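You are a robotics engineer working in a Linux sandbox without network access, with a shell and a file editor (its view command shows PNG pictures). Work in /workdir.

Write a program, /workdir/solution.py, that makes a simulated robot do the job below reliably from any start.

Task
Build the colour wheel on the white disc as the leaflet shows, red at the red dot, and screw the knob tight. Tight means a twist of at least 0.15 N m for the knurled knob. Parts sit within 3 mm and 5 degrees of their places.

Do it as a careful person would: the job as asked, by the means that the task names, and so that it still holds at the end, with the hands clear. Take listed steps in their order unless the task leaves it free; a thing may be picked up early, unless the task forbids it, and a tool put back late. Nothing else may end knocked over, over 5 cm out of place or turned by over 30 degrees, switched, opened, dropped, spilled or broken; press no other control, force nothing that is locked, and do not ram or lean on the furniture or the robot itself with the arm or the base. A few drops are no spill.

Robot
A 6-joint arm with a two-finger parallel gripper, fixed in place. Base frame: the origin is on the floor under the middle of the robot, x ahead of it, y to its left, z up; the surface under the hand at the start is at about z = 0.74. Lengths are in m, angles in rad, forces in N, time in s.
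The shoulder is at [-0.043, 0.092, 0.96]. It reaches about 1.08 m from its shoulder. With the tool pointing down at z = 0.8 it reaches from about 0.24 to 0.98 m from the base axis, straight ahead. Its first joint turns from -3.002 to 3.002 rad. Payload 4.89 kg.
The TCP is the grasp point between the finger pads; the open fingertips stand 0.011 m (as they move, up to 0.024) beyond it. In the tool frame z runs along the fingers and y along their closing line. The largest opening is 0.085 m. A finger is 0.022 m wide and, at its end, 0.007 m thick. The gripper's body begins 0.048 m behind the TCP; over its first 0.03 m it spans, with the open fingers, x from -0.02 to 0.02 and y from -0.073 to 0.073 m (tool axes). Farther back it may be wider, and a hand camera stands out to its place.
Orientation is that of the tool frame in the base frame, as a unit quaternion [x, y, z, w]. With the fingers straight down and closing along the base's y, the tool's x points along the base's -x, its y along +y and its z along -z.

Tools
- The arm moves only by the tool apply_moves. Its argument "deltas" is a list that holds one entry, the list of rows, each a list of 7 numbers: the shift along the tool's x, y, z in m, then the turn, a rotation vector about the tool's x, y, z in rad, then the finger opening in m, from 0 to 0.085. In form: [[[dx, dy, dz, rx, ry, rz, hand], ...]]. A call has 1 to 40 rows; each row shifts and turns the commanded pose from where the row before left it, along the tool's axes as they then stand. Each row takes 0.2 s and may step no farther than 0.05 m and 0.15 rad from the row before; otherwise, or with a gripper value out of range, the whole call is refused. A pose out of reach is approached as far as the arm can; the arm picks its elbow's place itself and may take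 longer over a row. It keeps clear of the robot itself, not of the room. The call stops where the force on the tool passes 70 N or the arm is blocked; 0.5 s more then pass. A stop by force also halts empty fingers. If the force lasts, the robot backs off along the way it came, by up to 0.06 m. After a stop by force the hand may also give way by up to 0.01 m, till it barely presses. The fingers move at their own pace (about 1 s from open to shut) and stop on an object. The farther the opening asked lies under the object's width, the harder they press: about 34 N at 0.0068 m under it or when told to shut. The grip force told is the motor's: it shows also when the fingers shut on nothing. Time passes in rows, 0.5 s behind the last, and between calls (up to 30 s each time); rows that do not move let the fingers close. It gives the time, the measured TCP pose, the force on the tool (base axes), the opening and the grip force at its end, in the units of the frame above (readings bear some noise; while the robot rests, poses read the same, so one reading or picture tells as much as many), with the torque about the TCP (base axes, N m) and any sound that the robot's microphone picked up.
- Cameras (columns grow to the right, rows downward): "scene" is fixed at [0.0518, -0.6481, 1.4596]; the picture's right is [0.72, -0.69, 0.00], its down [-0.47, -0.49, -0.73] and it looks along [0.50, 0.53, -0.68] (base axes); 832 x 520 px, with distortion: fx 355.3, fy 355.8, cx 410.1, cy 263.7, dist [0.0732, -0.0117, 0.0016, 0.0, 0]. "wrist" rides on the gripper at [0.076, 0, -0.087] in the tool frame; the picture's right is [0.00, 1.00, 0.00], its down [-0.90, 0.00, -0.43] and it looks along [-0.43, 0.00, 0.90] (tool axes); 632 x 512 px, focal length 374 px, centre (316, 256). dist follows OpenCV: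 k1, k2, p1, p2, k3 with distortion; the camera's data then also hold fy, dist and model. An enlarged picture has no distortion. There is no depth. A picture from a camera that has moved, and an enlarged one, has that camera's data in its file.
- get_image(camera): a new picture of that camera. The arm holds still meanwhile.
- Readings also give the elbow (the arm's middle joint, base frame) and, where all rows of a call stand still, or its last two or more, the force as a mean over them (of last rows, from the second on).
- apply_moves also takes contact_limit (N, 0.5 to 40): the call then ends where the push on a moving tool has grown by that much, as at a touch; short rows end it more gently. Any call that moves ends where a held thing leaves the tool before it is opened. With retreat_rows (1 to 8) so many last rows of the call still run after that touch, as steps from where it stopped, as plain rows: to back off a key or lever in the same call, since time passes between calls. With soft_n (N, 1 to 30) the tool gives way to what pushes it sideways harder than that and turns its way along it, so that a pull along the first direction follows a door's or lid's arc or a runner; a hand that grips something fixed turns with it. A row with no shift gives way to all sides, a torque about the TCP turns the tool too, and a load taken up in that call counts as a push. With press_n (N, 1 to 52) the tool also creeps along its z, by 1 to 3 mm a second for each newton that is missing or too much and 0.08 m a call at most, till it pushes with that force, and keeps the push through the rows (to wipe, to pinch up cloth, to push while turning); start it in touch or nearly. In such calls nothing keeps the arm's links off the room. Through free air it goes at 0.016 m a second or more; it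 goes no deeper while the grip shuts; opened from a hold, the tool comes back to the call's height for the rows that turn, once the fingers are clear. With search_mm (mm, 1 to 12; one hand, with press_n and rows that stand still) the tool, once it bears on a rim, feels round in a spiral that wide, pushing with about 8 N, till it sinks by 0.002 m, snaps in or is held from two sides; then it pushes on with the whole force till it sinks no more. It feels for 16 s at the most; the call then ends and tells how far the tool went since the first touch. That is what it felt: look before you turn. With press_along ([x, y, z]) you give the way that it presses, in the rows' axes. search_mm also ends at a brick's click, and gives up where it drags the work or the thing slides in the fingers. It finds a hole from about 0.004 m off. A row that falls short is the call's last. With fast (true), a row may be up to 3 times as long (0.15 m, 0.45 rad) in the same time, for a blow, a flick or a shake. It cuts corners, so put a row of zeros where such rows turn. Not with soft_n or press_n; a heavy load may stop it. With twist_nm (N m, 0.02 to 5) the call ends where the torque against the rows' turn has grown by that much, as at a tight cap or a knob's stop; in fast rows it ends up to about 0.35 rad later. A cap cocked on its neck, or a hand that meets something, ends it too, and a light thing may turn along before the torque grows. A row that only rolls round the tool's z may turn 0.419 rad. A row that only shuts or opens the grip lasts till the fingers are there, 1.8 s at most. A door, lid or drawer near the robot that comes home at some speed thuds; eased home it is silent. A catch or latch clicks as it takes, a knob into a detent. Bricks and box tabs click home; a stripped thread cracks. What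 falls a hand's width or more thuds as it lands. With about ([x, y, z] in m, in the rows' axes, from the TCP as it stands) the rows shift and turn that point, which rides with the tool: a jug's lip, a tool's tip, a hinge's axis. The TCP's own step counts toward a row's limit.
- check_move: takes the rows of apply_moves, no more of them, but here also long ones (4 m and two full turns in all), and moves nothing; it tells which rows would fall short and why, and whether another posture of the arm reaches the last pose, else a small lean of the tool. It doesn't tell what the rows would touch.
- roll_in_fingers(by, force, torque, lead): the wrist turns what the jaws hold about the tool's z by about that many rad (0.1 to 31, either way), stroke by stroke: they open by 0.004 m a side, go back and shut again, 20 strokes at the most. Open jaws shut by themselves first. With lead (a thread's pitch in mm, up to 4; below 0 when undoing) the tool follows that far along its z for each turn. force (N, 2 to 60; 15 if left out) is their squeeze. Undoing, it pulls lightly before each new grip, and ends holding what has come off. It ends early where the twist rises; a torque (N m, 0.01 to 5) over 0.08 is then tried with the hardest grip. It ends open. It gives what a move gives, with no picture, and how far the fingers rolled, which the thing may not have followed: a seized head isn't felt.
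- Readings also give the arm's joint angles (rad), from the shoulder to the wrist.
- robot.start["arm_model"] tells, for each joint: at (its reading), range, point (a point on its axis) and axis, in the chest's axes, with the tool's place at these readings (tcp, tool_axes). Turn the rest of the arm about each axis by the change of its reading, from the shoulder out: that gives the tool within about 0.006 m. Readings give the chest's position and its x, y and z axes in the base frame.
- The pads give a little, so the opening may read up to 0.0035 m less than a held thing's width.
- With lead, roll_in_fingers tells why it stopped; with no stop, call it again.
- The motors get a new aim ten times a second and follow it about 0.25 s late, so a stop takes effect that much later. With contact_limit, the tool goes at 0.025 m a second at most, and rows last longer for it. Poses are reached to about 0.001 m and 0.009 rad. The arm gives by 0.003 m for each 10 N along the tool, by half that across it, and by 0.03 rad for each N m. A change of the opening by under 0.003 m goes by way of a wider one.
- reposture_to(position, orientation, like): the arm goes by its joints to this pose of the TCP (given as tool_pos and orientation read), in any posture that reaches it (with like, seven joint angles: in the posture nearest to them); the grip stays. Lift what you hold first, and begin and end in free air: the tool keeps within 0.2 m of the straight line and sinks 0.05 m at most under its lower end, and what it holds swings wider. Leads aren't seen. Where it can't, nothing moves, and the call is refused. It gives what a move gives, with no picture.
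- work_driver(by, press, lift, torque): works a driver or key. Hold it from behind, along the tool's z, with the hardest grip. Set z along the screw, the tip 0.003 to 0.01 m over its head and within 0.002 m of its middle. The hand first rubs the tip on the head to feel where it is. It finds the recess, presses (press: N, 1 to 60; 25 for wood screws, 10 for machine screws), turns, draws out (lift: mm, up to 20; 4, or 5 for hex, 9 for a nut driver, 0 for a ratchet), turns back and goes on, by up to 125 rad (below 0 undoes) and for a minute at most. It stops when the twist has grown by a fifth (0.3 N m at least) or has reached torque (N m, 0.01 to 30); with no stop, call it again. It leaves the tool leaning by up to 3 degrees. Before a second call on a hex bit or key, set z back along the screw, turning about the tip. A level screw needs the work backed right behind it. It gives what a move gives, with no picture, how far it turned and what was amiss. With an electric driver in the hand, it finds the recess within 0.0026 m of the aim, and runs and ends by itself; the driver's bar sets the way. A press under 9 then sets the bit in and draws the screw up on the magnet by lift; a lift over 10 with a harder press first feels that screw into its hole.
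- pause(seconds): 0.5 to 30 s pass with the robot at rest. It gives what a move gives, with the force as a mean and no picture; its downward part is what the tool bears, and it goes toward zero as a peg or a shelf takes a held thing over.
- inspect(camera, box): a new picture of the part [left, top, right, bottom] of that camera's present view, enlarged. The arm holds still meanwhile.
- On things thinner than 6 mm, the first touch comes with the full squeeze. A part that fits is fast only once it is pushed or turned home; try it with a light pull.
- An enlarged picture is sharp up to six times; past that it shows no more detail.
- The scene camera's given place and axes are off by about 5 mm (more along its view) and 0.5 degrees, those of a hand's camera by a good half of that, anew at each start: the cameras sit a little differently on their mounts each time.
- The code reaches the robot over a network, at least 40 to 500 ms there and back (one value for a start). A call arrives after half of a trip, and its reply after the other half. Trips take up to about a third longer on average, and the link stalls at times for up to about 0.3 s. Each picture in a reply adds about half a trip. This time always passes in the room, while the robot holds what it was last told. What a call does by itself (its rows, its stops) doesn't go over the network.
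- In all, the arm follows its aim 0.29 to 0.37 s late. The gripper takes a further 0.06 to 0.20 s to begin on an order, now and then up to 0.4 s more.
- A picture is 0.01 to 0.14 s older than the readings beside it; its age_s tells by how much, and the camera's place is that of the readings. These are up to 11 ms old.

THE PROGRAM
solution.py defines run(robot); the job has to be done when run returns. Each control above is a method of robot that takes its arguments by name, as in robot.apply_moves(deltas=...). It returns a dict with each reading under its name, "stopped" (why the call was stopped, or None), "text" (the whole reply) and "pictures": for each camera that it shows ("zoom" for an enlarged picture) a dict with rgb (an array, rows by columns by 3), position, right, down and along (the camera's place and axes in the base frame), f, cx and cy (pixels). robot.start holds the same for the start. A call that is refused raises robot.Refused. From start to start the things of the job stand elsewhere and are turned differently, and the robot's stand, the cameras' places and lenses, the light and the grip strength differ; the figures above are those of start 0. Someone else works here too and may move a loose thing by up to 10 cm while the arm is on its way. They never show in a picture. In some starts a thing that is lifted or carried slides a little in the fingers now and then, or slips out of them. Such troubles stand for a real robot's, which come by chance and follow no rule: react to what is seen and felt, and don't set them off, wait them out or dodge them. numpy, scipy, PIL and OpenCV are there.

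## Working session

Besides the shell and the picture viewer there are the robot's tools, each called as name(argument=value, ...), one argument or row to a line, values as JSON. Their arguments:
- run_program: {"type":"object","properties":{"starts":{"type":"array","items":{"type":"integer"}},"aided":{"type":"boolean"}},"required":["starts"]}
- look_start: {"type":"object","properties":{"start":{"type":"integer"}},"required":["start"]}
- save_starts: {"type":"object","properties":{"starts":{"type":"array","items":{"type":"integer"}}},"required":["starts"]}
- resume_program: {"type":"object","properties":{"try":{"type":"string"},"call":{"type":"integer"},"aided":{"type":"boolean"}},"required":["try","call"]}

Start 0 reads:
time: 0.0
tool_pos: [0.2414, 0.4061, 1.0195]
orientation: [-0.001, 1.0, 0.0, 0.0]
ft_force: [-0.2, 0.4, -0.4]
ft_torque: [-0.01, 0.02, 0.0]
width: 0.0849
grasp_force: 0.1
joint angles: [0.843, -0.115, 0.0, 1.998, 1.883, 1.571, 0.843]
elbow: [0.0218, -0.0315, 1.3828]
chest position: [-0.0, 0.0001, 0.96]
chest axes: [[1.0, 0.0004, 0.0], [-0.0004, 1.0, 0.0], [0.0, 0.0, 1.0]]
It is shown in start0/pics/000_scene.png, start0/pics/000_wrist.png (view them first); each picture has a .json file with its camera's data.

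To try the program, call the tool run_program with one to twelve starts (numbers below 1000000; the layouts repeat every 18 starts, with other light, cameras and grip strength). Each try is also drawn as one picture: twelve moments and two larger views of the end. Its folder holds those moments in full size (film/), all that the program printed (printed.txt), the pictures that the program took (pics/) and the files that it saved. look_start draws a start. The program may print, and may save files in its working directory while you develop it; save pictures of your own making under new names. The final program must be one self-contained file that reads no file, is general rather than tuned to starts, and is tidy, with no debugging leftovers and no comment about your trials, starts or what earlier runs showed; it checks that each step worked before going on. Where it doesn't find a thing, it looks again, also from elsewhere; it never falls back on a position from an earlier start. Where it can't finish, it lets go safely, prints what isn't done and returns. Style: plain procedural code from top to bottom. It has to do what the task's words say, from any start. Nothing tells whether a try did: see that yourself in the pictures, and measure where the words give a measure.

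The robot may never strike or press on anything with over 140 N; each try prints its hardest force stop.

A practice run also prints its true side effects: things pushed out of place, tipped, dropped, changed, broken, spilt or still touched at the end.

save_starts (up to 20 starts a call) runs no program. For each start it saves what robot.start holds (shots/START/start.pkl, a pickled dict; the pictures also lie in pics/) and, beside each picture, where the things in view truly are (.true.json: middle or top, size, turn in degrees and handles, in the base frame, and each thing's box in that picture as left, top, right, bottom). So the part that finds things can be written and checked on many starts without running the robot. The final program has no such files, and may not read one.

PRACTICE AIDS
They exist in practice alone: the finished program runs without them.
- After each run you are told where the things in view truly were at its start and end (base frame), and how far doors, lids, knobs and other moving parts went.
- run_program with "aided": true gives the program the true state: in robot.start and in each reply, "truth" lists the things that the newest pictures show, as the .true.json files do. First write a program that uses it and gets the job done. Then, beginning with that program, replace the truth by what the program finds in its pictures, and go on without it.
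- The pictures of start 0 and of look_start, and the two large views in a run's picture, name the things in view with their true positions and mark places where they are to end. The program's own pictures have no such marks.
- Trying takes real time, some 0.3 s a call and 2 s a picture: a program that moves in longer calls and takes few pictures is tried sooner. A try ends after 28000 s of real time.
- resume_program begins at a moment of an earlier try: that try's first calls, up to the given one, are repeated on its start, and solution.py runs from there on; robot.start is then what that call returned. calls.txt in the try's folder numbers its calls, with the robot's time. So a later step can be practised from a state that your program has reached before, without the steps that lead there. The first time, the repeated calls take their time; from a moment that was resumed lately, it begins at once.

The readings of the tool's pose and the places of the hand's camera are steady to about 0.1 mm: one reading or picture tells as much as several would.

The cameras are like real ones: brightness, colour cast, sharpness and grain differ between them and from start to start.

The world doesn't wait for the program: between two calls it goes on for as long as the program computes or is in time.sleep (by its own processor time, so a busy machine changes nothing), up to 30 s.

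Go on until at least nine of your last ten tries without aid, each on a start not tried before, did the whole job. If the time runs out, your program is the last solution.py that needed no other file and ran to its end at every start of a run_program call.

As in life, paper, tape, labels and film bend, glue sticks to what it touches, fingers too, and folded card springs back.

```bash
cd /workdir; ls -laR . | head -50; cat start0/pics/*.json; nproc; free -g; python3 -V; pip list 2>/dev/null
```

```text
.:
total 16
drwxr-xr-x  4 agent agent 4096 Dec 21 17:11 .
drwxr-xr-x 22 root  root  4096 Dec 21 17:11 ..
drwxr-xr-x  2 agent agent 4096 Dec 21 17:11 pics
drwxr-xr-x  3 agent agent 4096 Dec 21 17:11 start0

./pics:
total 8
drwxr-xr-x 2 agent agent 4096 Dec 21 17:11 .
drwxr-xr-x 4 agent agent 4096 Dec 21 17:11 ..

./start0:
total 12
drwxr-xr-x 3 agent agent 4096 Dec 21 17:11 .
drwxr-xr-x 4 agent agent 4096 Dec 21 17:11 ..
drwxr-xr-x 2 agent agent 4096 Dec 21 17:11 pics

./start0/pics:
total 932
drwxr-xr-x 2 agent agent   4096 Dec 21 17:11 .
drwxr-xr-x 3 agent agent   4096 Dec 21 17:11 ..
-rw-r--r-- 1 agent agent    274 Jan  1  1970 000_scene.json
-rw-r--r-- 1 agent agent 549304 Jan  1  1970 000_scene.png
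-rw-r--r-- 1 agent agent    193 Jan  1  1970 000_wrist.json
-rw-r--r-- 1 agent agent 383855 Jan  1  1970 000_wrist.png
{"position": [0.0518, -0.6481, 1.4596], "right": [0.7244, -0.6894, 0.0], "down": [-0.4695, -0.4933, -0.7322], "along": [0.5048, 0.5304, -0.6811], "f": 355.3, "cx": 410.1, "cy": 263.7, "fy": 355.8, "dist": [0.0732, -0.0117, 0.0016, 0.0, 0], "model": "radial", "age_s": 0.032}{"position": [0.1651, 0.4061, 1.1064], "right": [-0.0015, 1.0, -0.002], "down": [0.903, 0.0022, 0.4295], "along": [0.4295, -0.001, -0.903], "f": 374.0, "cx": 316.0, "cy": 256.0, "age_s": 0.053}2
               total        used        free      shared  buff/cache   available
Mem:               3           0           3           0           0           3
Swap:              0           0           0
Python 3.13.15
```

View /workdir/start0/pics/000_scene.png

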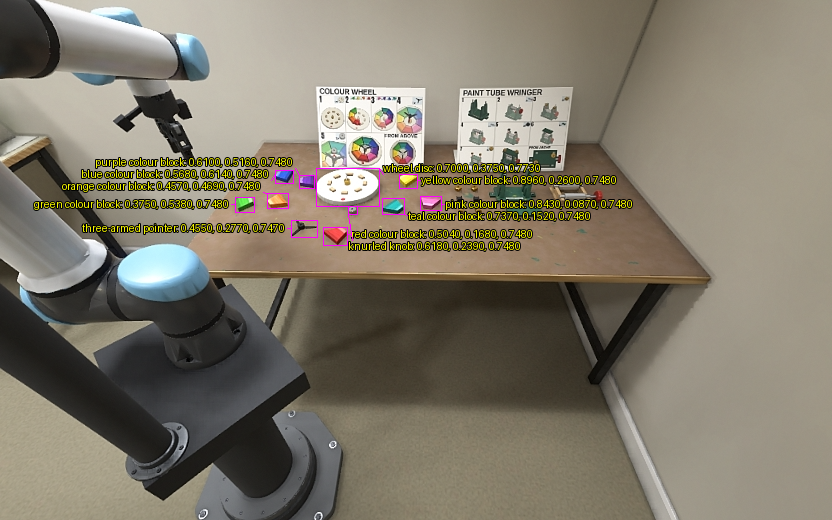

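View /workdir/start0/pics/000_wrist.png

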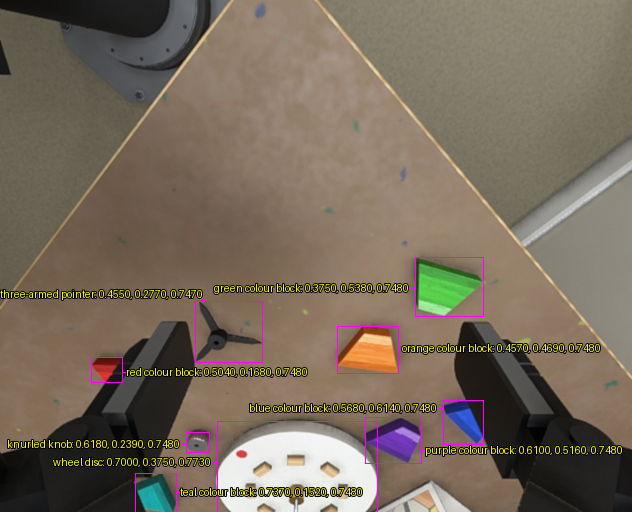

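save_starts(
  starts=[0,1,2,3,4,5,6,7,8,9,10,11,12,13,14,15,16,17],
)

```text
shots/0: start.pkl, pics/000_scene.true.json, pics/000_wrist.true.json
shots/1: start.pkl, pics/000_scene.true.json, pics/000_wrist.true.json
shots/2: start.pkl, pics/000_scene.true.json, pics/000_wrist.true.json
shots/3: start.pkl, pics/000_scene.true.json, pics/000_wrist.true.json
shots/4: start.pkl, pics/000_scene.true.json, pics/000_wrist.true.json
shots/5: start.pkl, pics/000_scene.true.json, pics/000_wrist.true.json
shots/6: start.pkl, pics/000_scene.true.json, pics/000_wrist.true.json
shots/7: start.pkl, pics/000_scene.true.json, pics/000_wrist.true.json
shots/8: start.pkl, pics/000_scene.true.json, pics/000_wrist.true.json
shots/9: start.pkl, pics/000_scene.true.json, pics/000_wrist.true.json
shots/10: start.pkl, pics/000_scene.true.json, pics/000_wrist.true.json
shots/11: start.pkl, pics/000_scene.true.json, pics/000_wrist.true.json
shots/12: start.pkl, pics/000_scene.true.json, pics/000_wrist.true.json
shots/13: start.pkl, pics/000_scene.true.json, pics/000_wrist.true.json
shots/14: start.pkl, pics/000_scene.true.json, pics/000_wrist.true.json
shots/15: start.pkl, pics/000_scene.true.json, pics/000_wrist.true.json
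shots/16: start.pkl, pics/000_scene.true.json, pics/000_wrist.true.json
shots/17: start.pkl, pics/000_scene.true.json, pics/000_wrist.true.json
```

look_start(
  start=1,
)

```text
time: 0.0
tool_pos: [0.5134, 0.343, 0.9849]
orientation: [0.0, 1.0, 0.0, -0.001]
ft_force: [-0.1, 0.1, 0.4]
ft_torque: [-0.03, 0.0, 0.01]
width: 0.0851
grasp_force: 0.1
joint angles: [0.41, 0.213, 0.0, 1.745, 1.958, 1.571, 0.408]
elbow: [0.1412, 0.0444, 1.3733]
chest position: [-0.0001, 0.0, 0.9601]
chest axes: [[1.0, 0.0, 0.0], [0.0, 1.0, 0.0], [0.0, 0.0, 1.0]]
pictures: runs/002_start1/pics/000_scene.png, runs/002_start1/pics/000_wrist.png
```

```bash
cd /workdir; ls shots/0 shots/0/pics; cat shots/0/pics/000_scene.true.json; echo; python3 -c "
import pickle
d=pickle.load(open('shots/0/start.pkl','rb'))
for k,v in d.items():
    if k=='pictures':
        for c,p in v.items(): print(c,{a:(b if a!='rgb' else b.shape) for a,b in p.items()})
    else: print(k,':',v)
"; python3 -c "import cv2,scipy,numpy,PIL;print(cv2.__version__,scipy.__version__,numpy.__version__,PIL.__version__)"; python3 -c "import matplotlib"
```

```text
shots/0:
pics
start.pkl

shots/0/pics:
000_scene.json
000_scene.png
000_scene.true.json
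000_wrist.json
000_wrist.png
000_wrist.true.json
{"time_s": 0.0, "things": [{"name": "wheel disc", "centre": [0.7, 0.375, 0.773], "size": [0.232, 0.232, 0.066], "yaw": -45.0, "tilt": 0, "foot_top_z": [0.74, 0.806], "box": [316, 168, 379, 206]}, {"name": "red colour block", "centre": [0.504, 0.168, 0.748], "size": [0.074, 0.052, 0.016], "yaw": 89.0, "tilt": 0, "foot_top_z": [0.74, 0.756], "box": [323, 227, 347, 245]}, {"name": "orange colour block", "centre": [0.457, 0.469, 0.748], "size": [0.074, 0.052, 0.016], "yaw": -99.0, "tilt": 0, "foot_top_z": [0.74, 0.756], "box": [267, 193, 288, 208]}, {"name": "yellow colour block", "centre": [0.896, 0.26, 0.748], "size": [0.074, 0.052, 0.016], "yaw": -172.0, "tilt": 0, "foot_top_z": [0.74, 0.756], "box": [399, 174, 417, 188]}, {"name": "green colour block", "centre": [0.375, 0.538, 0.748], "size": [0.074, 0.052, 0.016], "yaw": 73.0, "tilt": 0, "foot_top_z": [0.74, 0.756], "box": [235, 197, 254, 212]}, {"name": "teal colour block", "centre": [0.737, 0.152, 0.748], "size": [0.074, 0.052, 0.016], "yaw": 7.0, "tilt": 0, "foot_top_z": [0.74, 0.756], "box": [382, 198, 404, 214]}, {"name": "blue colour block", "centre": [0.568, 0.614, 0.748], "size": [0.074, 0.052, 0.016], "yaw": -138.0, "tilt": 0, "foot_top_z": [0.74, 0.756], "box": [275, 170, 293, 183]}, {"name": "purple colour block", "centre": [0.61, 0.516, 0.748], "size": [0.074, 0.052, 0.016], "yaw": -124.0, "tilt": 0, "foot_top_z": [0.74, 0.756], "box": [299, 175, 314, 188]}, {"name": "pink colour block", "centre": [0.843, 0.087, 0.748], "size": [0.074, 0.052, 0.016], "yaw": -59.0, "tilt": 0, "foot_top_z": [0.74, 0.756], "box": [420, 196, 441, 210]}, {"name": "three-armed pointer", "centre": [0.455, 0.277, 0.747], "size": [0.09, 0.078, 0.014], "yaw": 49.0, "tilt": 0, "foot_top_z":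 [0.74, 0.754], "box": [291, 220, 317, 237]}, {"name": "knurled knob", "centre": [0.618, 0.239, 0.748], "size": [0.028, 0.028, 0.016], "yaw": 113.0, "tilt": 0, "foot_top_z": [0.74, 0.756], "box": [348, 206, 357, 214]}]}
stopped : None
text : time: 0.0
tool_pos: [0.2414, 0.4061, 1.0195]
orientation: [-0.001, 1.0, 0.0, 0.0]
ft_force: [-0.2, 0.4, -0.4]
ft_torque: [-0.01, 0.02, 0.0]
width: 0.0849
grasp_force: 0.1
joint angles: [0.843, -0.115, 0.0, 1.998, 1.883, 1.571, 0.843]
elbow: [0.0218, -0.0315, 1.3828]
chest position: [-0.0, 0.0001, 0.96]
chest axes: [[1.0, 0.0004, 0.0], [-0.0004, 1.0, 0.0], [0.0, 0.0, 1.0]]
time : 0.0
tool_pos : [0.2414, 0.4061, 1.0195]
orientation : [-0.001, 1.0, 0.0, 0.0]
ft_force : [-0.2, 0.4, -0.4]
ft_torque : [-0.01, 0.02, 0.0]
width : 0.0849
grasp_force : 0.1
joint angles : [0.843, -0.115, 0.0, 1.998, 1.883, 1.571, 0.843]
elbow : [0.0218, -0.0315, 1.3828]
chest position : [-0.0, 0.0001, 0.96]
chest axes : [[1.0, 0.0004, 0.0], [-0.0004, 1.0, 0.0], [0.0, 0.0, 1.0]]
scene {'position': array([ 0.0518, -0.6481,  1.4596]), 'right': array([ 0.7244, -0.6894,  0.    ]), 'down': array([-0.4695, -0.4933, -0.7322]), 'along': array([ 0.5048,  0.5304, -0.6811]), 'f': 355.3, 'cx': 410.1, 'cy': 263.7, 'fy': 355.8, 'dist': array([ 0.0732, -0.0117,  0.0016,  0.    ,  0.    ]), 'model': 'radial', 'age_s': 0.032, 'rgb': (520, 832, 3)}
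wrist {'position': array([0.1651, 0.4061, 1.1064]), 'right': array([-0.0015,  1.    , -0.002 ]), 'down': array([0.903 , 0.0022, 0.4295]), 'along': array([ 0.4295, -0.001 , -0.903 ]), 'f': 374.0, 'cx': 316.0, 'cy': 256.0, 'age_s': 0.053, 'rgb': (512, 632, 3)}
arm_model : {'at': [0.84369, -0.11519, 0.0, 1.99875, 1.88391, 1.57115, 0.84212], 'range': [[-2.96706, 2.96706], [-1.65806, 1.95477], [0.0, 0.0], [0.03491, 2.86234], [-1.15192, 4.76475], [-2.96706, 2.96706], [-3.05433, 3.05433]], 'point': [[0.06, 0.0, 0.0], [-0.0431, 0.0917, 0.0], [-0.0431, 0.0917, 0.0], [0.0223, -0.0318, 0.4222], [0.2702, 0.2468, 0.3015], [0.1753, 0.3312, 0.3015], [0.2418, 0.406, 0.2015]], 'axis': [[0.0, 0.0, 1.0], [-0.7471, 0.6647, 0.0], [0.0, 0.0, 0.0], [-0.7471, 0.6647, 0.0], [0.7471, -0.6647, 0.0], [-0.6647, -0.7471, -0.0002], [0.0004, -0.0001, -1.0]], 'slides': [False, False, False, False, False, False, False], 'tcp': [0.2419, 0.4059, 0.0595], 'tool_axes': [[-1.0, -0.0016, -0.0004], [-0.0016, 1.0, -0.0001], [0.0004, -0.0001, -1.0]]}
4.12.0 1.16.1 2.3.5 12.3.0Traceback (most recent call last):
  File "<string>", line 1, in <module>
    import matplotlib
ModuleNotFoundError: No module named 'matplotlib'
```

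View /workdir/runs/002_start1/pics/000_scene.png

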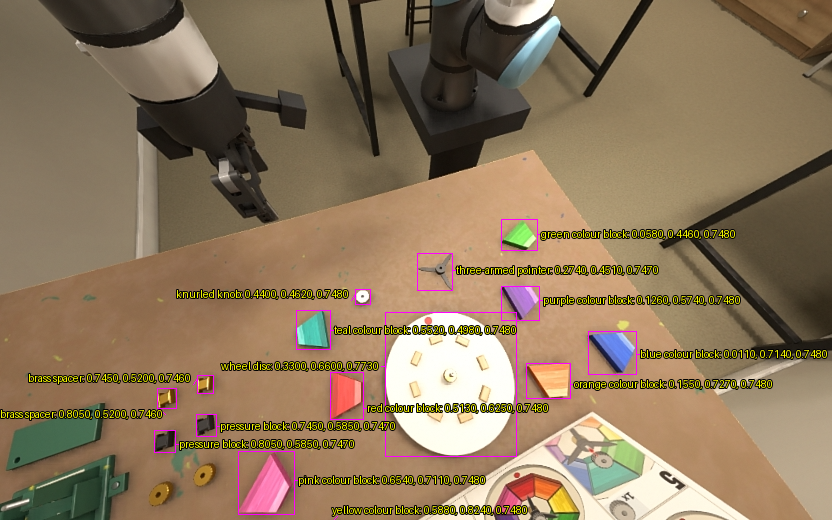

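View /workdir/runs/002_start1/pics/000_wrist.png

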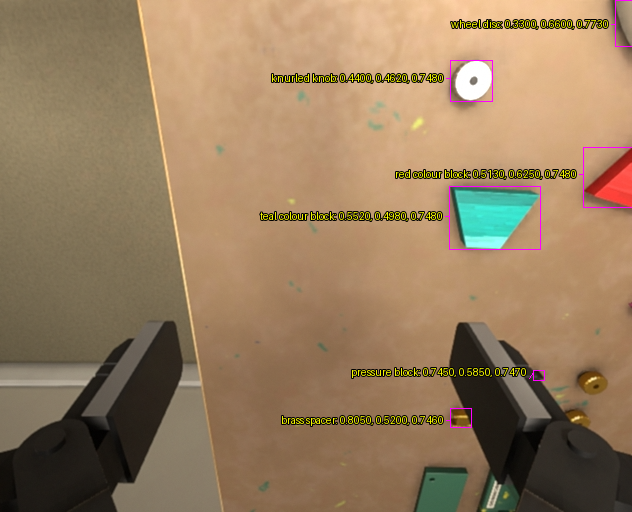

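```bash
cd /workdir; mkdir -p dev; cat > dev/mont.py <<'E'
import cv2,numpy as np,pickle,json
for g in range(3):
    ims=[]
    for s in range(g*6,g*6+6):
        im=cv2.imread(f'shots/{s}/pics/000_scene.png'); im=cv2.resize(im,(832,520)); cv2.putText(im,str(s),(10,40),0,1.4,(0,0,255),3); ims.append(im)
    cv2.imwrite(f'dev/m{g}.png',np.vstack([np.hstack(ims[i:i+2]) for i in (0,2,4)]))
for s in range(18):
    d=pickle.load(open(f'shots/{s}/start.pkl','rb'))
    p=d['pictures']['scene']; w=d['pictures']['wrist']
    print(s,d['tool_pos'],d['orientation'],d['joint angles'],d['chest position'],p['rgb'].shape,p['position'],p['along'],p['f'],p.get('model'),p.get('dist'),w['rgb'].shape,w['f'],w.get('dist'), w['position'], w['along'])
    T={}
    for c in('scene','wrist'):
        for t in json.load(open(f'shots/{s}/pics/000_{c}.true.json'))['things']: T[t['name']]=t
    print('   ',[(k.split()[0],t['centre'][:2],t['yaw']) for k,t in T.items()], T['wheel disc']['size'],T['wheel disc']['foot_top_z'])
E
python3 dev/mont.py
```

```text
0 [0.2414, 0.4061, 1.0195] [-0.001, 1.0, 0.0, 0.0] [0.843, -0.115, 0.0, 1.998, 1.883, 1.571, 0.843] [-0.0, 0.0001, 0.96] (520, 832, 3) [ 0.0518 -0.6481  1.4596] [ 0.5048  0.5304 -0.6811] 355.3 radial [ 0.0732 -0.0117  0.0016  0.      0.    ] (512, 632, 3) 374.0 None [0.1651 0.4061 1.1064] [ 0.4295 -0.001  -0.903 ]
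    [('wheel', [0.7, 0.375], -45.0), ('red', [0.504, 0.168], 89.0), ('orange', [0.457, 0.469], -99.0), ('yellow', [0.896, 0.26], -172.0), ('green', [0.375, 0.538], 73.0), ('teal', [0.737, 0.152], 7.0), ('blue', [0.568, 0.614], -138.0), ('purple', [0.61, 0.516], -124.0), ('pink', [0.843, 0.087], -59.0), ('three-armed', [0.455, 0.277], 49.0), ('knurled', [0.618, 0.239], 113.0)] [0.232, 0.232, 0.066] [0.74, 0.806]
1 [0.5134, 0.343, 0.9849] [0.0, 1.0, 0.0, -0.001] [0.41, 0.213, 0.0, 1.745, 1.958, 1.571, 0.408] [-0.0001, 0.0, 0.9601] (520, 832, 3) [0.3995 0.6487 1.2988] [-0.1381 -0.3829 -0.9134] 270.2 radial [ 0.0732 -0.0117  0.0016  0.      0.    ] (512, 632, 3) 374.0 None [0.4375 0.3431 1.0723] [ 0.4296  0.0015 -0.9031]
    [('wheel', [0.33, 0.66], 0.0), ('red', [0.513, 0.625], -105.0), ('orange', [0.155, 0.727], 165.0), ('yellow', [0.588, 0.824], 90.0), ('green', [0.058, 0.446], -154.0), ('teal', [0.552, 0.498], 87.0), ('blue', [0.011, 0.714], -82.0), ('purple', [0.126, 0.574], -88.0), ('pink', [0.654, 0.711], -134.0), ('three-armed', [0.274, 0.451], 67.0), ('knurled', [0.44, 0.462], 177.0), ('brass', [0.805, 0.52], 5.0), ('pressure', [0.805, 0.585], -4.0)] [0.232, 0.232, 0.066] [0.74, 0.806]
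2 [0.5106, 0.3305, 1.0128] [-0.001, 1.0, 0.0, -0.001] [0.389, 0.168, 0.0, 1.726, 1.892, 1.569, 0.389] [-0.0001, 0.0001, 0.96] (520, 832, 3) [ 0.0509 -0.647   1.4602] [ 0.2483  0.831  -0.4978] 422.5 radial [ 0.0732 -0.0117  0.0016  0.      0.    ] (512, 632, 3) 374.0 None [0.4345 0.3303 1.0999] [ 4.305e-01  6.000e-04 -9.026e-01]
    [('wheel', [0.646, 0.397], -41.0), ('red', [0.737, 0.221], -62.0), ('orange', [0.506, 0.52], -49.0), ('yellow', [0.853, 0.246], 80.0), ('green', [0.393, 0.587], -110.0), ('teal', [0.544, 0.174], 145.0), ('blue', [0.535, 0.621], 17.0), ('purple', [0.435, 0.453], -28.0), ('pink', [0.82, 0.099], -71.0), ('three-armed', [0.347, 0.294], 156.0), ('knurled', [0.45, 0.233], 94.0), ('leaflet', [0.819, 0.565], -45.0)] [0.232, 0.232, 0.066] [0.74, 0.806]
3 [0.5725, 0.1201, 1.0471] [0.0, 1.0, 0.0, 0.0] [-0.028, 0.068, 0.0, 1.747, 1.815, 1.571, -0.028] [-0.0001, -0.0, 0.96] (520, 832, 3) [ 0.2211 -0.6467  1.3013] [ 0.3168  0.9297 -0.1878] 363.4 radial [ 0.0732 -0.0117  0.0016  0.      0.    ] (512, 632, 3) 374.0 None [0.4962 0.12   1.1342] [ 0.4295 -0.0016 -0.9031]
    [('wheel', [0.778, 0.479], 134.0), ('red', [0.708, 0.15], -29.0), ('orange', [0.527, 0.581], -44.0), ('yellow', [0.82, 0.215], -111.0), ('green', [0.413, 0.503], -167.0), ('teal', [0.979, 0.248], 153.0), ('blue', [0.612, 0.655], -86.0), ('purple', [0.561, 0.401], -45.0), ('pink', [0.941, 0.336], 47.0), ('three-armed', [0.581, 0.264], -77.0), ('knurled', [0.724, 0.273], 162.0)] [0.232, 0.232, 0.066] [0.74, 0.806]
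4 [0.5736, 0.1701, 1.0644] [0.0, 1.0, 0.0, 0.0] [0.07, 0.094, 0.0, 1.676, 1.768, 1.571, 0.07] [0.0002, -0.0, 0.9598] (520, 832, 3) [0.0529 0.6499 1.2999] [ 0.8071 -0.0388 -0.5891] 341.8 radial [ 0.0732 -0.0117  0.0016  0.      0.    ] (512, 632, 3) 374.0 None [0.4971 0.1696 1.1512] [ 4.304e-01  1.000e-04 -9.026e-01]
    [('wheel', [0.665, 0.339], -45.0), ('red', [0.792, 0.137], 132.0), ('orange', [0.612, 0.539], -34.0), ('yellow', [0.977, 0.212], -60.0), ('green', [0.348, 0.21], -39.0), ('teal', [0.611, 0.05], -138.0), ('blue', [0.51, 0.632], -115.0), ('purple', [0.46, 0.222], -59.0), ('pink', [0.845, 0.224], -138.0), ('three-armed', [0.453, 0.404], 11.0), ('knurled', [0.729, 0.091], 148.0)] [0.232, 0.232, 0.066] [0.74, 0.806]
5 [0.4443, 0.4237, 1.0827] [0.0, 1.0, 0.0, 0.0] [0.597, 0.161, 0.0, 1.55, 1.712, 1.571, 0.597] [0.0001, -0.0001, 0.96] (520, 832, 3) [ 0.0526 -0.4981  1.4605] [ 0.728   0.5426 -0.419 ] 380.6 radial [ 0.0732 -0.0117  0.0016  0.      0.    ] (512, 632, 3) 374.0 None [0.3686 0.424  1.1695] [ 4.291e-01 -5.000e-04 -9.033e-01]
    [('wheel', [0.746, 0.342], -50.0), ('red', [0.817, 0.14], -41.0), ('orange', [0.659, 0.514], -50.0), ('yellow', [1.025, 0.218], -54.0), ('green', [0.401, 0.216], -67.0), ('teal', [0.668, 0.107], 65.0), ('blue', [0.561, 0.62], 84.0), ('purple', [0.494, 0.497], 71.0), ('pink', [0.919, 0.11], -123.0), ('three-armed', [0.538, 0.223], 44.0), ('knurled', [0.652, 0.199], 180.0)] [0.232, 0.232, 0.066] [0.74, 0.806]
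6 [0.1847, 0.3974, 1.0728] [0.0, 1.0, 0.0, 0.0] [0.939, -0.22, 0.0, 1.944, 1.724, 1.571, 0.939] [0.0, -0.0002, 0.9599] (520, 832, 3) [0.3994 0.6488 1.4587] [-0.1848 -0.3331 -0.9246] 325.1 radial [ 0.0732 -0.0117  0.0016  0.      0.    ] (512, 632, 3) 374.0 None [0.1087 0.3975 1.1597] [ 4.295e-01 -3.000e-04 -9.031e-01]
    [('wheel', [0.793, 0.378], 47.0), ('red', [0.877, 0.18], 130.0), ('orange', [0.645, 0.551], 154.0), ('yellow', [1.068, 0.278], -123.0), ('green', [0.501, 0.546], 38.0), ('teal', [0.665, 0.182], 37.0), ('blue', [0.615, 0.675], -72.0), ('purple', [0.585, 0.416], 134.0), ('pink', [0.955, 0.252], -60.0), ('three-armed', [0.574, 0.257], 167.0), ('knurled', [0.817, 0.13], -114.0)] [0.232, 0.232, 0.066] [0.74, 0.806]
7 [0.2648, 0.394, 1.0391] [0.0, 1.0, 0.0, 0.0] [0.785, -0.131, 0.0, 1.96, 1.829, 1.571, 0.785] [-0.0001, 0.0003, 0.96] (520, 832, 3) [ 0.4016 -0.6471  1.3007] [ 0.4481  0.8091 -0.3802] 350.2 radial [ 0.0732 -0.0117  0.0016  0.      0.    ] (512, 632, 3) 374.0 None [0.1884 0.3942 1.1261] [ 4.298e-01  4.000e-04 -9.029e-01]
    [('wheel', [0.735, 0.339], -45.0), ('red', [0.812, 0.168], 113.0), ('orange', [0.603, 0.478], -29.0), ('yellow', [0.942, 0.283], -42.0), ('green', [0.436, 0.485], 73.0), ('teal', [0.736, 0.062], 121.0), ('blue', [0.686, 0.558], -44.0), ('purple', [0.482, 0.283], 52.0), ('pink', [0.913, 0.21], -45.0), ('three-armed', [0.572, 0.191], 24.0), ('knurled', [0.864, 0.093], -37.0)] [0.232, 0.232, 0.066] [0.74, 0.806]
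8 [0.4921, -0.192, 1.0847] [0.0, 1.0, 0.0, 0.0] [-0.705, -0.082, 0.0, 1.799, 1.717, 1.571, -0.705] [0.0, 0.0001, 0.9601] (520, 832, 3) [0.4025 0.6477 1.3012] [ 0.7225 -0.6532 -0.2266] 285.0 radial [ 0.0732 -0.0117  0.0016  0.      0.    ] (512, 632, 3) 374.0 None [ 0.4155 -0.1918  1.1714] [ 0.4313 -0.0017 -0.9022]
    [('wheel', [0.685, -0.224], -83.0), ('red', [0.503, -0.48], -108.0), ('orange', [0.697, -0.005], 103.0), ('yellow', [0.773, -0.469], -85.0), ('green', [0.508, 0.045], -123.0), ('teal', [0.415, -0.284], -40.0), ('blue', [0.81, 0.048], -108.0), ('purple', [0.608, -0.023], -79.0), ('pink', [0.64, -0.448], -175.0), ('three-armed', [0.388, -0.126], 116.0), ('knurled', [0.508, -0.161], 37.0)] [0.232, 0.232, 0.066] [0.74, 0.806]
9 [0.1876, 0.486, 1.0729] [0.0, 1.0, 0.0, 0.0] [1.044, -0.003, 0.0, 1.754, 1.751, 1.571, 1.044] [0.0001, -0.0, 0.9601] (520, 832, 3) [ 0.0541 -0.4958  1.4587] [ 0.6166  0.6165 -0.4896] 328.5 radial [ 0.0732 -0.0117  0.0016  0.      0.    ] (512, 632, 3) 374.0 None [0.1112 0.4861 1.1599] [ 4.300e-01  2.000e-04 -9.029e-01]
    [('wheel', [0.301, 0.788], -3.0), ('red', [0.619, 0.684], 38.0), ('orange', [0.066, 0.78], 44.0), ('yellow', [0.673, 0.813], 5.0), ('green', [0.207, 0.565], -59.0), ('teal', [0.483, 0.546], 63.0), ('blue', [0.049, 0.907], 97.0), ('purple', [0.12, 0.663], -13.0), ('pink', [0.549, 0.826], 167.0), ('three-armed', [0.335, 0.545], -142.0), ('knurled', [0.504, 0.725], 9.0)] [0.232, 0.232, 0.066] [0.74, 0.806]
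10 [0.2059, 0.4006, 1.0648] [0.0, 1.0, 0.0, 0.0] [0.902, -0.19, 0.0, 1.943, 1.752, 1.571, 0.902] [-0.0, 0.0001, 0.9599] (520, 832, 3) [ 0.4022 -0.4973  1.301 ] [ 0.6056  0.745  -0.2797] 310.6 radial [ 0.0732 -0.0117  0.0016  0.      0.    ] (512, 632, 3) 374.0 None [0.1296 0.4008 1.1517] [ 4.310e-01 -2.000e-04 -9.024e-01]
    [('wheel', [0.781, 0.477], -45.0), ('red', [0.847, 0.143], 25.0), ('orange', [0.555, 0.222], 150.0), ('yellow', [1.011, 0.26], -133.0), ('green', [0.523, 0.398], -24.0), ('teal', [0.721, 0.142], 138.0), ('blue', [0.619, 0.699], -61.0), ('purple', [0.505, 0.529], -166.0), ('pink', [0.972, 0.395], -1.0), ('three-armed', [0.655, 0.334], -156.0), ('knurled', [0.827, 0.254], 149.0)] [0.232, 0.232, 0.066] [0.74, 0.806]
11 [0.4146, -0.1389, 1.0525] [0.0, 1.0, 0.0, 0.0] [-0.733, -0.309, 0.0, 2.059, 1.752, 1.571, -0.733] [-0.0, 0.0002, 0.96] (520, 832, 3) [0.2213 0.648  1.4593] [ 0.3592 -0.5473 -0.7559] 349.1 radial [ 0.0732 -0.0117  0.0016  0.      0.    ] (512, 632, 3) 374.0 None [ 0.3382 -0.1389  1.1396] [ 0.431  -0.0013 -0.9024]
    [('wheel', [0.691, -0.183], -91.0), ('red', [0.597, -0.364], -97.0), ('orange', [0.767, -0.001], -127.0), ('yellow', [0.592, -0.515], -32.0), ('green', [0.488, 0.028], -123.0), ('teal', [0.416, -0.166], 83.0), ('blue', [0.727, 0.125], -29.0), ('purple', [0.606, -0.001], -73.0), ('pink', [0.69, -0.413], -78.0), ('three-armed', [0.505, -0.205], 90.0), ('knurled', [0.468, -0.358], -176.0)] [0.232, 0.232, 0.066] [0.74, 0.806]
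12 [0.388, 0.4592, 1.083] [0.0, 1.0, 0.0, 0.0] [0.71, 0.141, 0.0, 1.571, 1.714, 1.571, 0.71] [-0.0002, 0.0001, 0.9598] (520, 832, 3) [0.0504 0.6492 1.4586] [ 0.1096 -0.2348 -0.9658] 308.8 radial [ 0.0732 -0.0117  0.0016  0.      0.    ] (512, 632, 3) 374.0 None [0.3116 0.4593 1.1702] [ 4.302e-01 -1.000e-04 -9.027e-01]
    [('wheel', [0.347, 0.719], 4.0), ('red', [0.522, 0.543], 72.0), ('orange', [0.151, 0.667], -15.0), ('yellow', [0.638, 0.852], 40.0), ('green', [0.127, 0.475], 32.0), ('teal', [0.388, 0.465], 81.0), ('blue', [0.062, 0.878], -80.0), ('purple', [0.017, 0.616], 92.0), ('pink', [0.568, 0.756], 171.0), ('three-armed', [0.266, 0.495], -80.0), ('knurled', [0.589, 0.554], -5.0)] [0.232, 0.232, 0.066] [0.74, 0.806]
13 [0.5604, -0.2463, 1.0069] [0.0, 1.0, -0.001, 0.0] [-0.7, 0.169, 0.0, 1.74, 1.909, 1.571, -0.7] [0.0001, -0.0, 0.96] (520, 832, 3) [0.2193 0.6471 1.4601] [-0.1954 -0.8176 -0.5417] 308.9 radial [ 0.0732 -0.0117  0.0016  0.      0.    ] (512, 632, 3) 374.0 None [ 0.4841 -0.2462  1.0938] [ 0.4314 -0.001  -0.9022]
    [('wheel', [0.66, -0.13], -90.0), ('red', [0.506, -0.418], -27.0), ('orange', [0.674, 0.051], -82.0), ('yellow', [0.79, -0.443], -180.0), ('green', [0.553, 0.072], 59.0), ('teal', [0.389, -0.281], -132.0), ('blue', [0.767, 0.064], -146.0), ('purple', [0.449, 0.03], 173.0), ('pink', [0.567, -0.31], 68.0), ('three-armed', [0.382, -0.146], -41.0), ('knurled', [0.659, -0.383], -42.0), ('pressure', [0.585, -0.605], -94.0), ('brass', [0.52, -0.545], -95.0), ('thumb', [0.655, -0.545], -90.0), ('leaflet', [0.929, -0.13], -90.0)] [0.232, 0.232, 0.066] [0.74, 0.806]
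14 [0.3704, -0.3247, 1.061] [0.0, 1.0, 0.0, 0.0] [-1.11, -0.131, 0.0, 1.902, 1.773, 1.571, -1.11] [0.0, -0.0001, 0.96] (520, 832, 3) [0.2203 0.6474 1.4596] [ 0.0766 -0.7353 -0.6733] 427.9 radial [ 0.0732 -0.0117  0.0016  0.      0.    ] (512, 632, 3) 374.0 None [ 0.2941 -0.325   1.148 ] [ 4.303e-01  3.000e-04 -9.027e-01]
    [('wheel', [0.657, -0.196], -88.0), ('red', [0.585, -0.371], -87.0), ('orange', [0.692, 0.025], 95.0), ('yellow', [0.767, -0.378], -97.0), ('green', [0.446, 0.033], -100.0), ('teal', [0.456, -0.344], -32.0), ('blue', [0.552, -0.006], 68.0), ('purple', [0.418, -0.129], 123.0), ('pink', [0.679, -0.405], 71.0), ('three-armed', [0.455, -0.24], 11.0), ('knurled', [0.597, -0.465], 62.0), ('brass', [0.52, -0.595], -95.0)] [0.232, 0.232, 0.066] [0.74, 0.806]
15 [0.5104, 0.2142, 1.0805] [0.0, 1.0, 0.0, 0.0] [0.171, -0.016, 0.0, 1.747, 1.731, 1.571, 0.171] [-0.0001, 0.0002, 0.9598] (520, 832, 3) [ 0.0516 -0.6474  1.3001] [ 0.462   0.7192 -0.519 ] 349.3 radial [ 0.0732 -0.0117  0.0016  0.      0.    ] (512, 632, 3) 374.0 None [0.4339 0.2141 1.1671] [ 4.321e-01 -8.000e-04 -9.019e-01]
    [('wheel', [0.678, 0.441], -45.0), ('red', [0.804, 0.281], 19.0), ('orange', [0.559, 0.58], 59.0), ('yellow', [1.038, 0.358], 50.0), ('green', [0.406, 0.374], 3.0), ('teal', [0.865, 0.19], -10.0), ('blue', [0.505, 0.697], 119.0), ('purple', [0.444, 0.513], -36.0), ('pink', [0.892, 0.353], 89.0), ('three-armed', [0.509, 0.283], 172.0), ('knurled', [0.603, 0.225], -173.0)] [0.232, 0.232, 0.066] [0.74, 0.806]
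16 [0.4817, 0.2946, 0.9936] [0.0, 1.0, 0.0, 0.0] [0.346, 0.08, 0.0, 1.878, 1.958, 1.571, 0.346] [-0.0, -0.0001, 0.9601] (520, 832, 3) [ 0.2223 -0.4979  1.3002] [ 0.6363  0.589  -0.4983] 398.1 radial [ 0.0732 -0.0117  0.0016  0.      0.    ] (512, 632, 3) 374.0 None [0.4055 0.2949 1.0805] [ 4.300e-01  7.000e-04 -9.029e-01]
    [('wheel', [0.743, 0.299], -39.0), ('red', [0.891, 0.117], -47.0), ('orange', [0.572, 0.145], 37.0), ('yellow', [1.007, 0.151], -48.0), ('green', [0.386, 0.335], -128.0), ('teal', [0.687, -0.047], 87.0), ('blue', [0.587, 0.625], 165.0), ('purple', [0.46, 0.431], 132.0), ('pink', [0.84, 0.008], 70.0), ('three-armed', [0.531, 0.238], 130.0), ('knurled', [0.656, 0.109], -5.0)] [0.232, 0.232, 0.066] [0.74, 0.806]
17 [0.5534, 0.0867, 1.0304] [-0.001, 1.0, 0.0, 0.0] [-0.096, 0.017, 0.0, 1.845, 1.862, 1.571, -0.098] [-0.0001, -0.0001, 0.9601] (520, 832, 3) [0.0514 0.4985 1.4591] [ 0.3999 -0.4212 -0.814 ] 368.1 radial [ 0.0732 -0.0117  0.0016  0.      0.    ] (512, 632, 3) 374.0 None [0.477  0.0869 1.1172] [ 0.43    0.     -0.9028]
    [('wheel', [0.678, 0.368], -40.0), ('red', [0.569, 0.076], 73.0), ('orange', [0.552, 0.509], -41.0), ('yellow', [0.873, 0.281], -49.0), ('green', [0.355, 0.377], -91.0), ('teal', [0.811, 0.016], 65.0), ('blue', [0.5, 0.611], -46.0), ('purple', [0.449, 0.446], -31.0), ('pink', [0.803, 0.218], 118.0), ('three-armed', [0.487, 0.247], -56.0), ('knurled', [0.686, 0.143], 72.0), ('brass', [0.859, -0.053], -50.0)] [0.232, 0.232, 0.066] [0.74, 0.806]
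```

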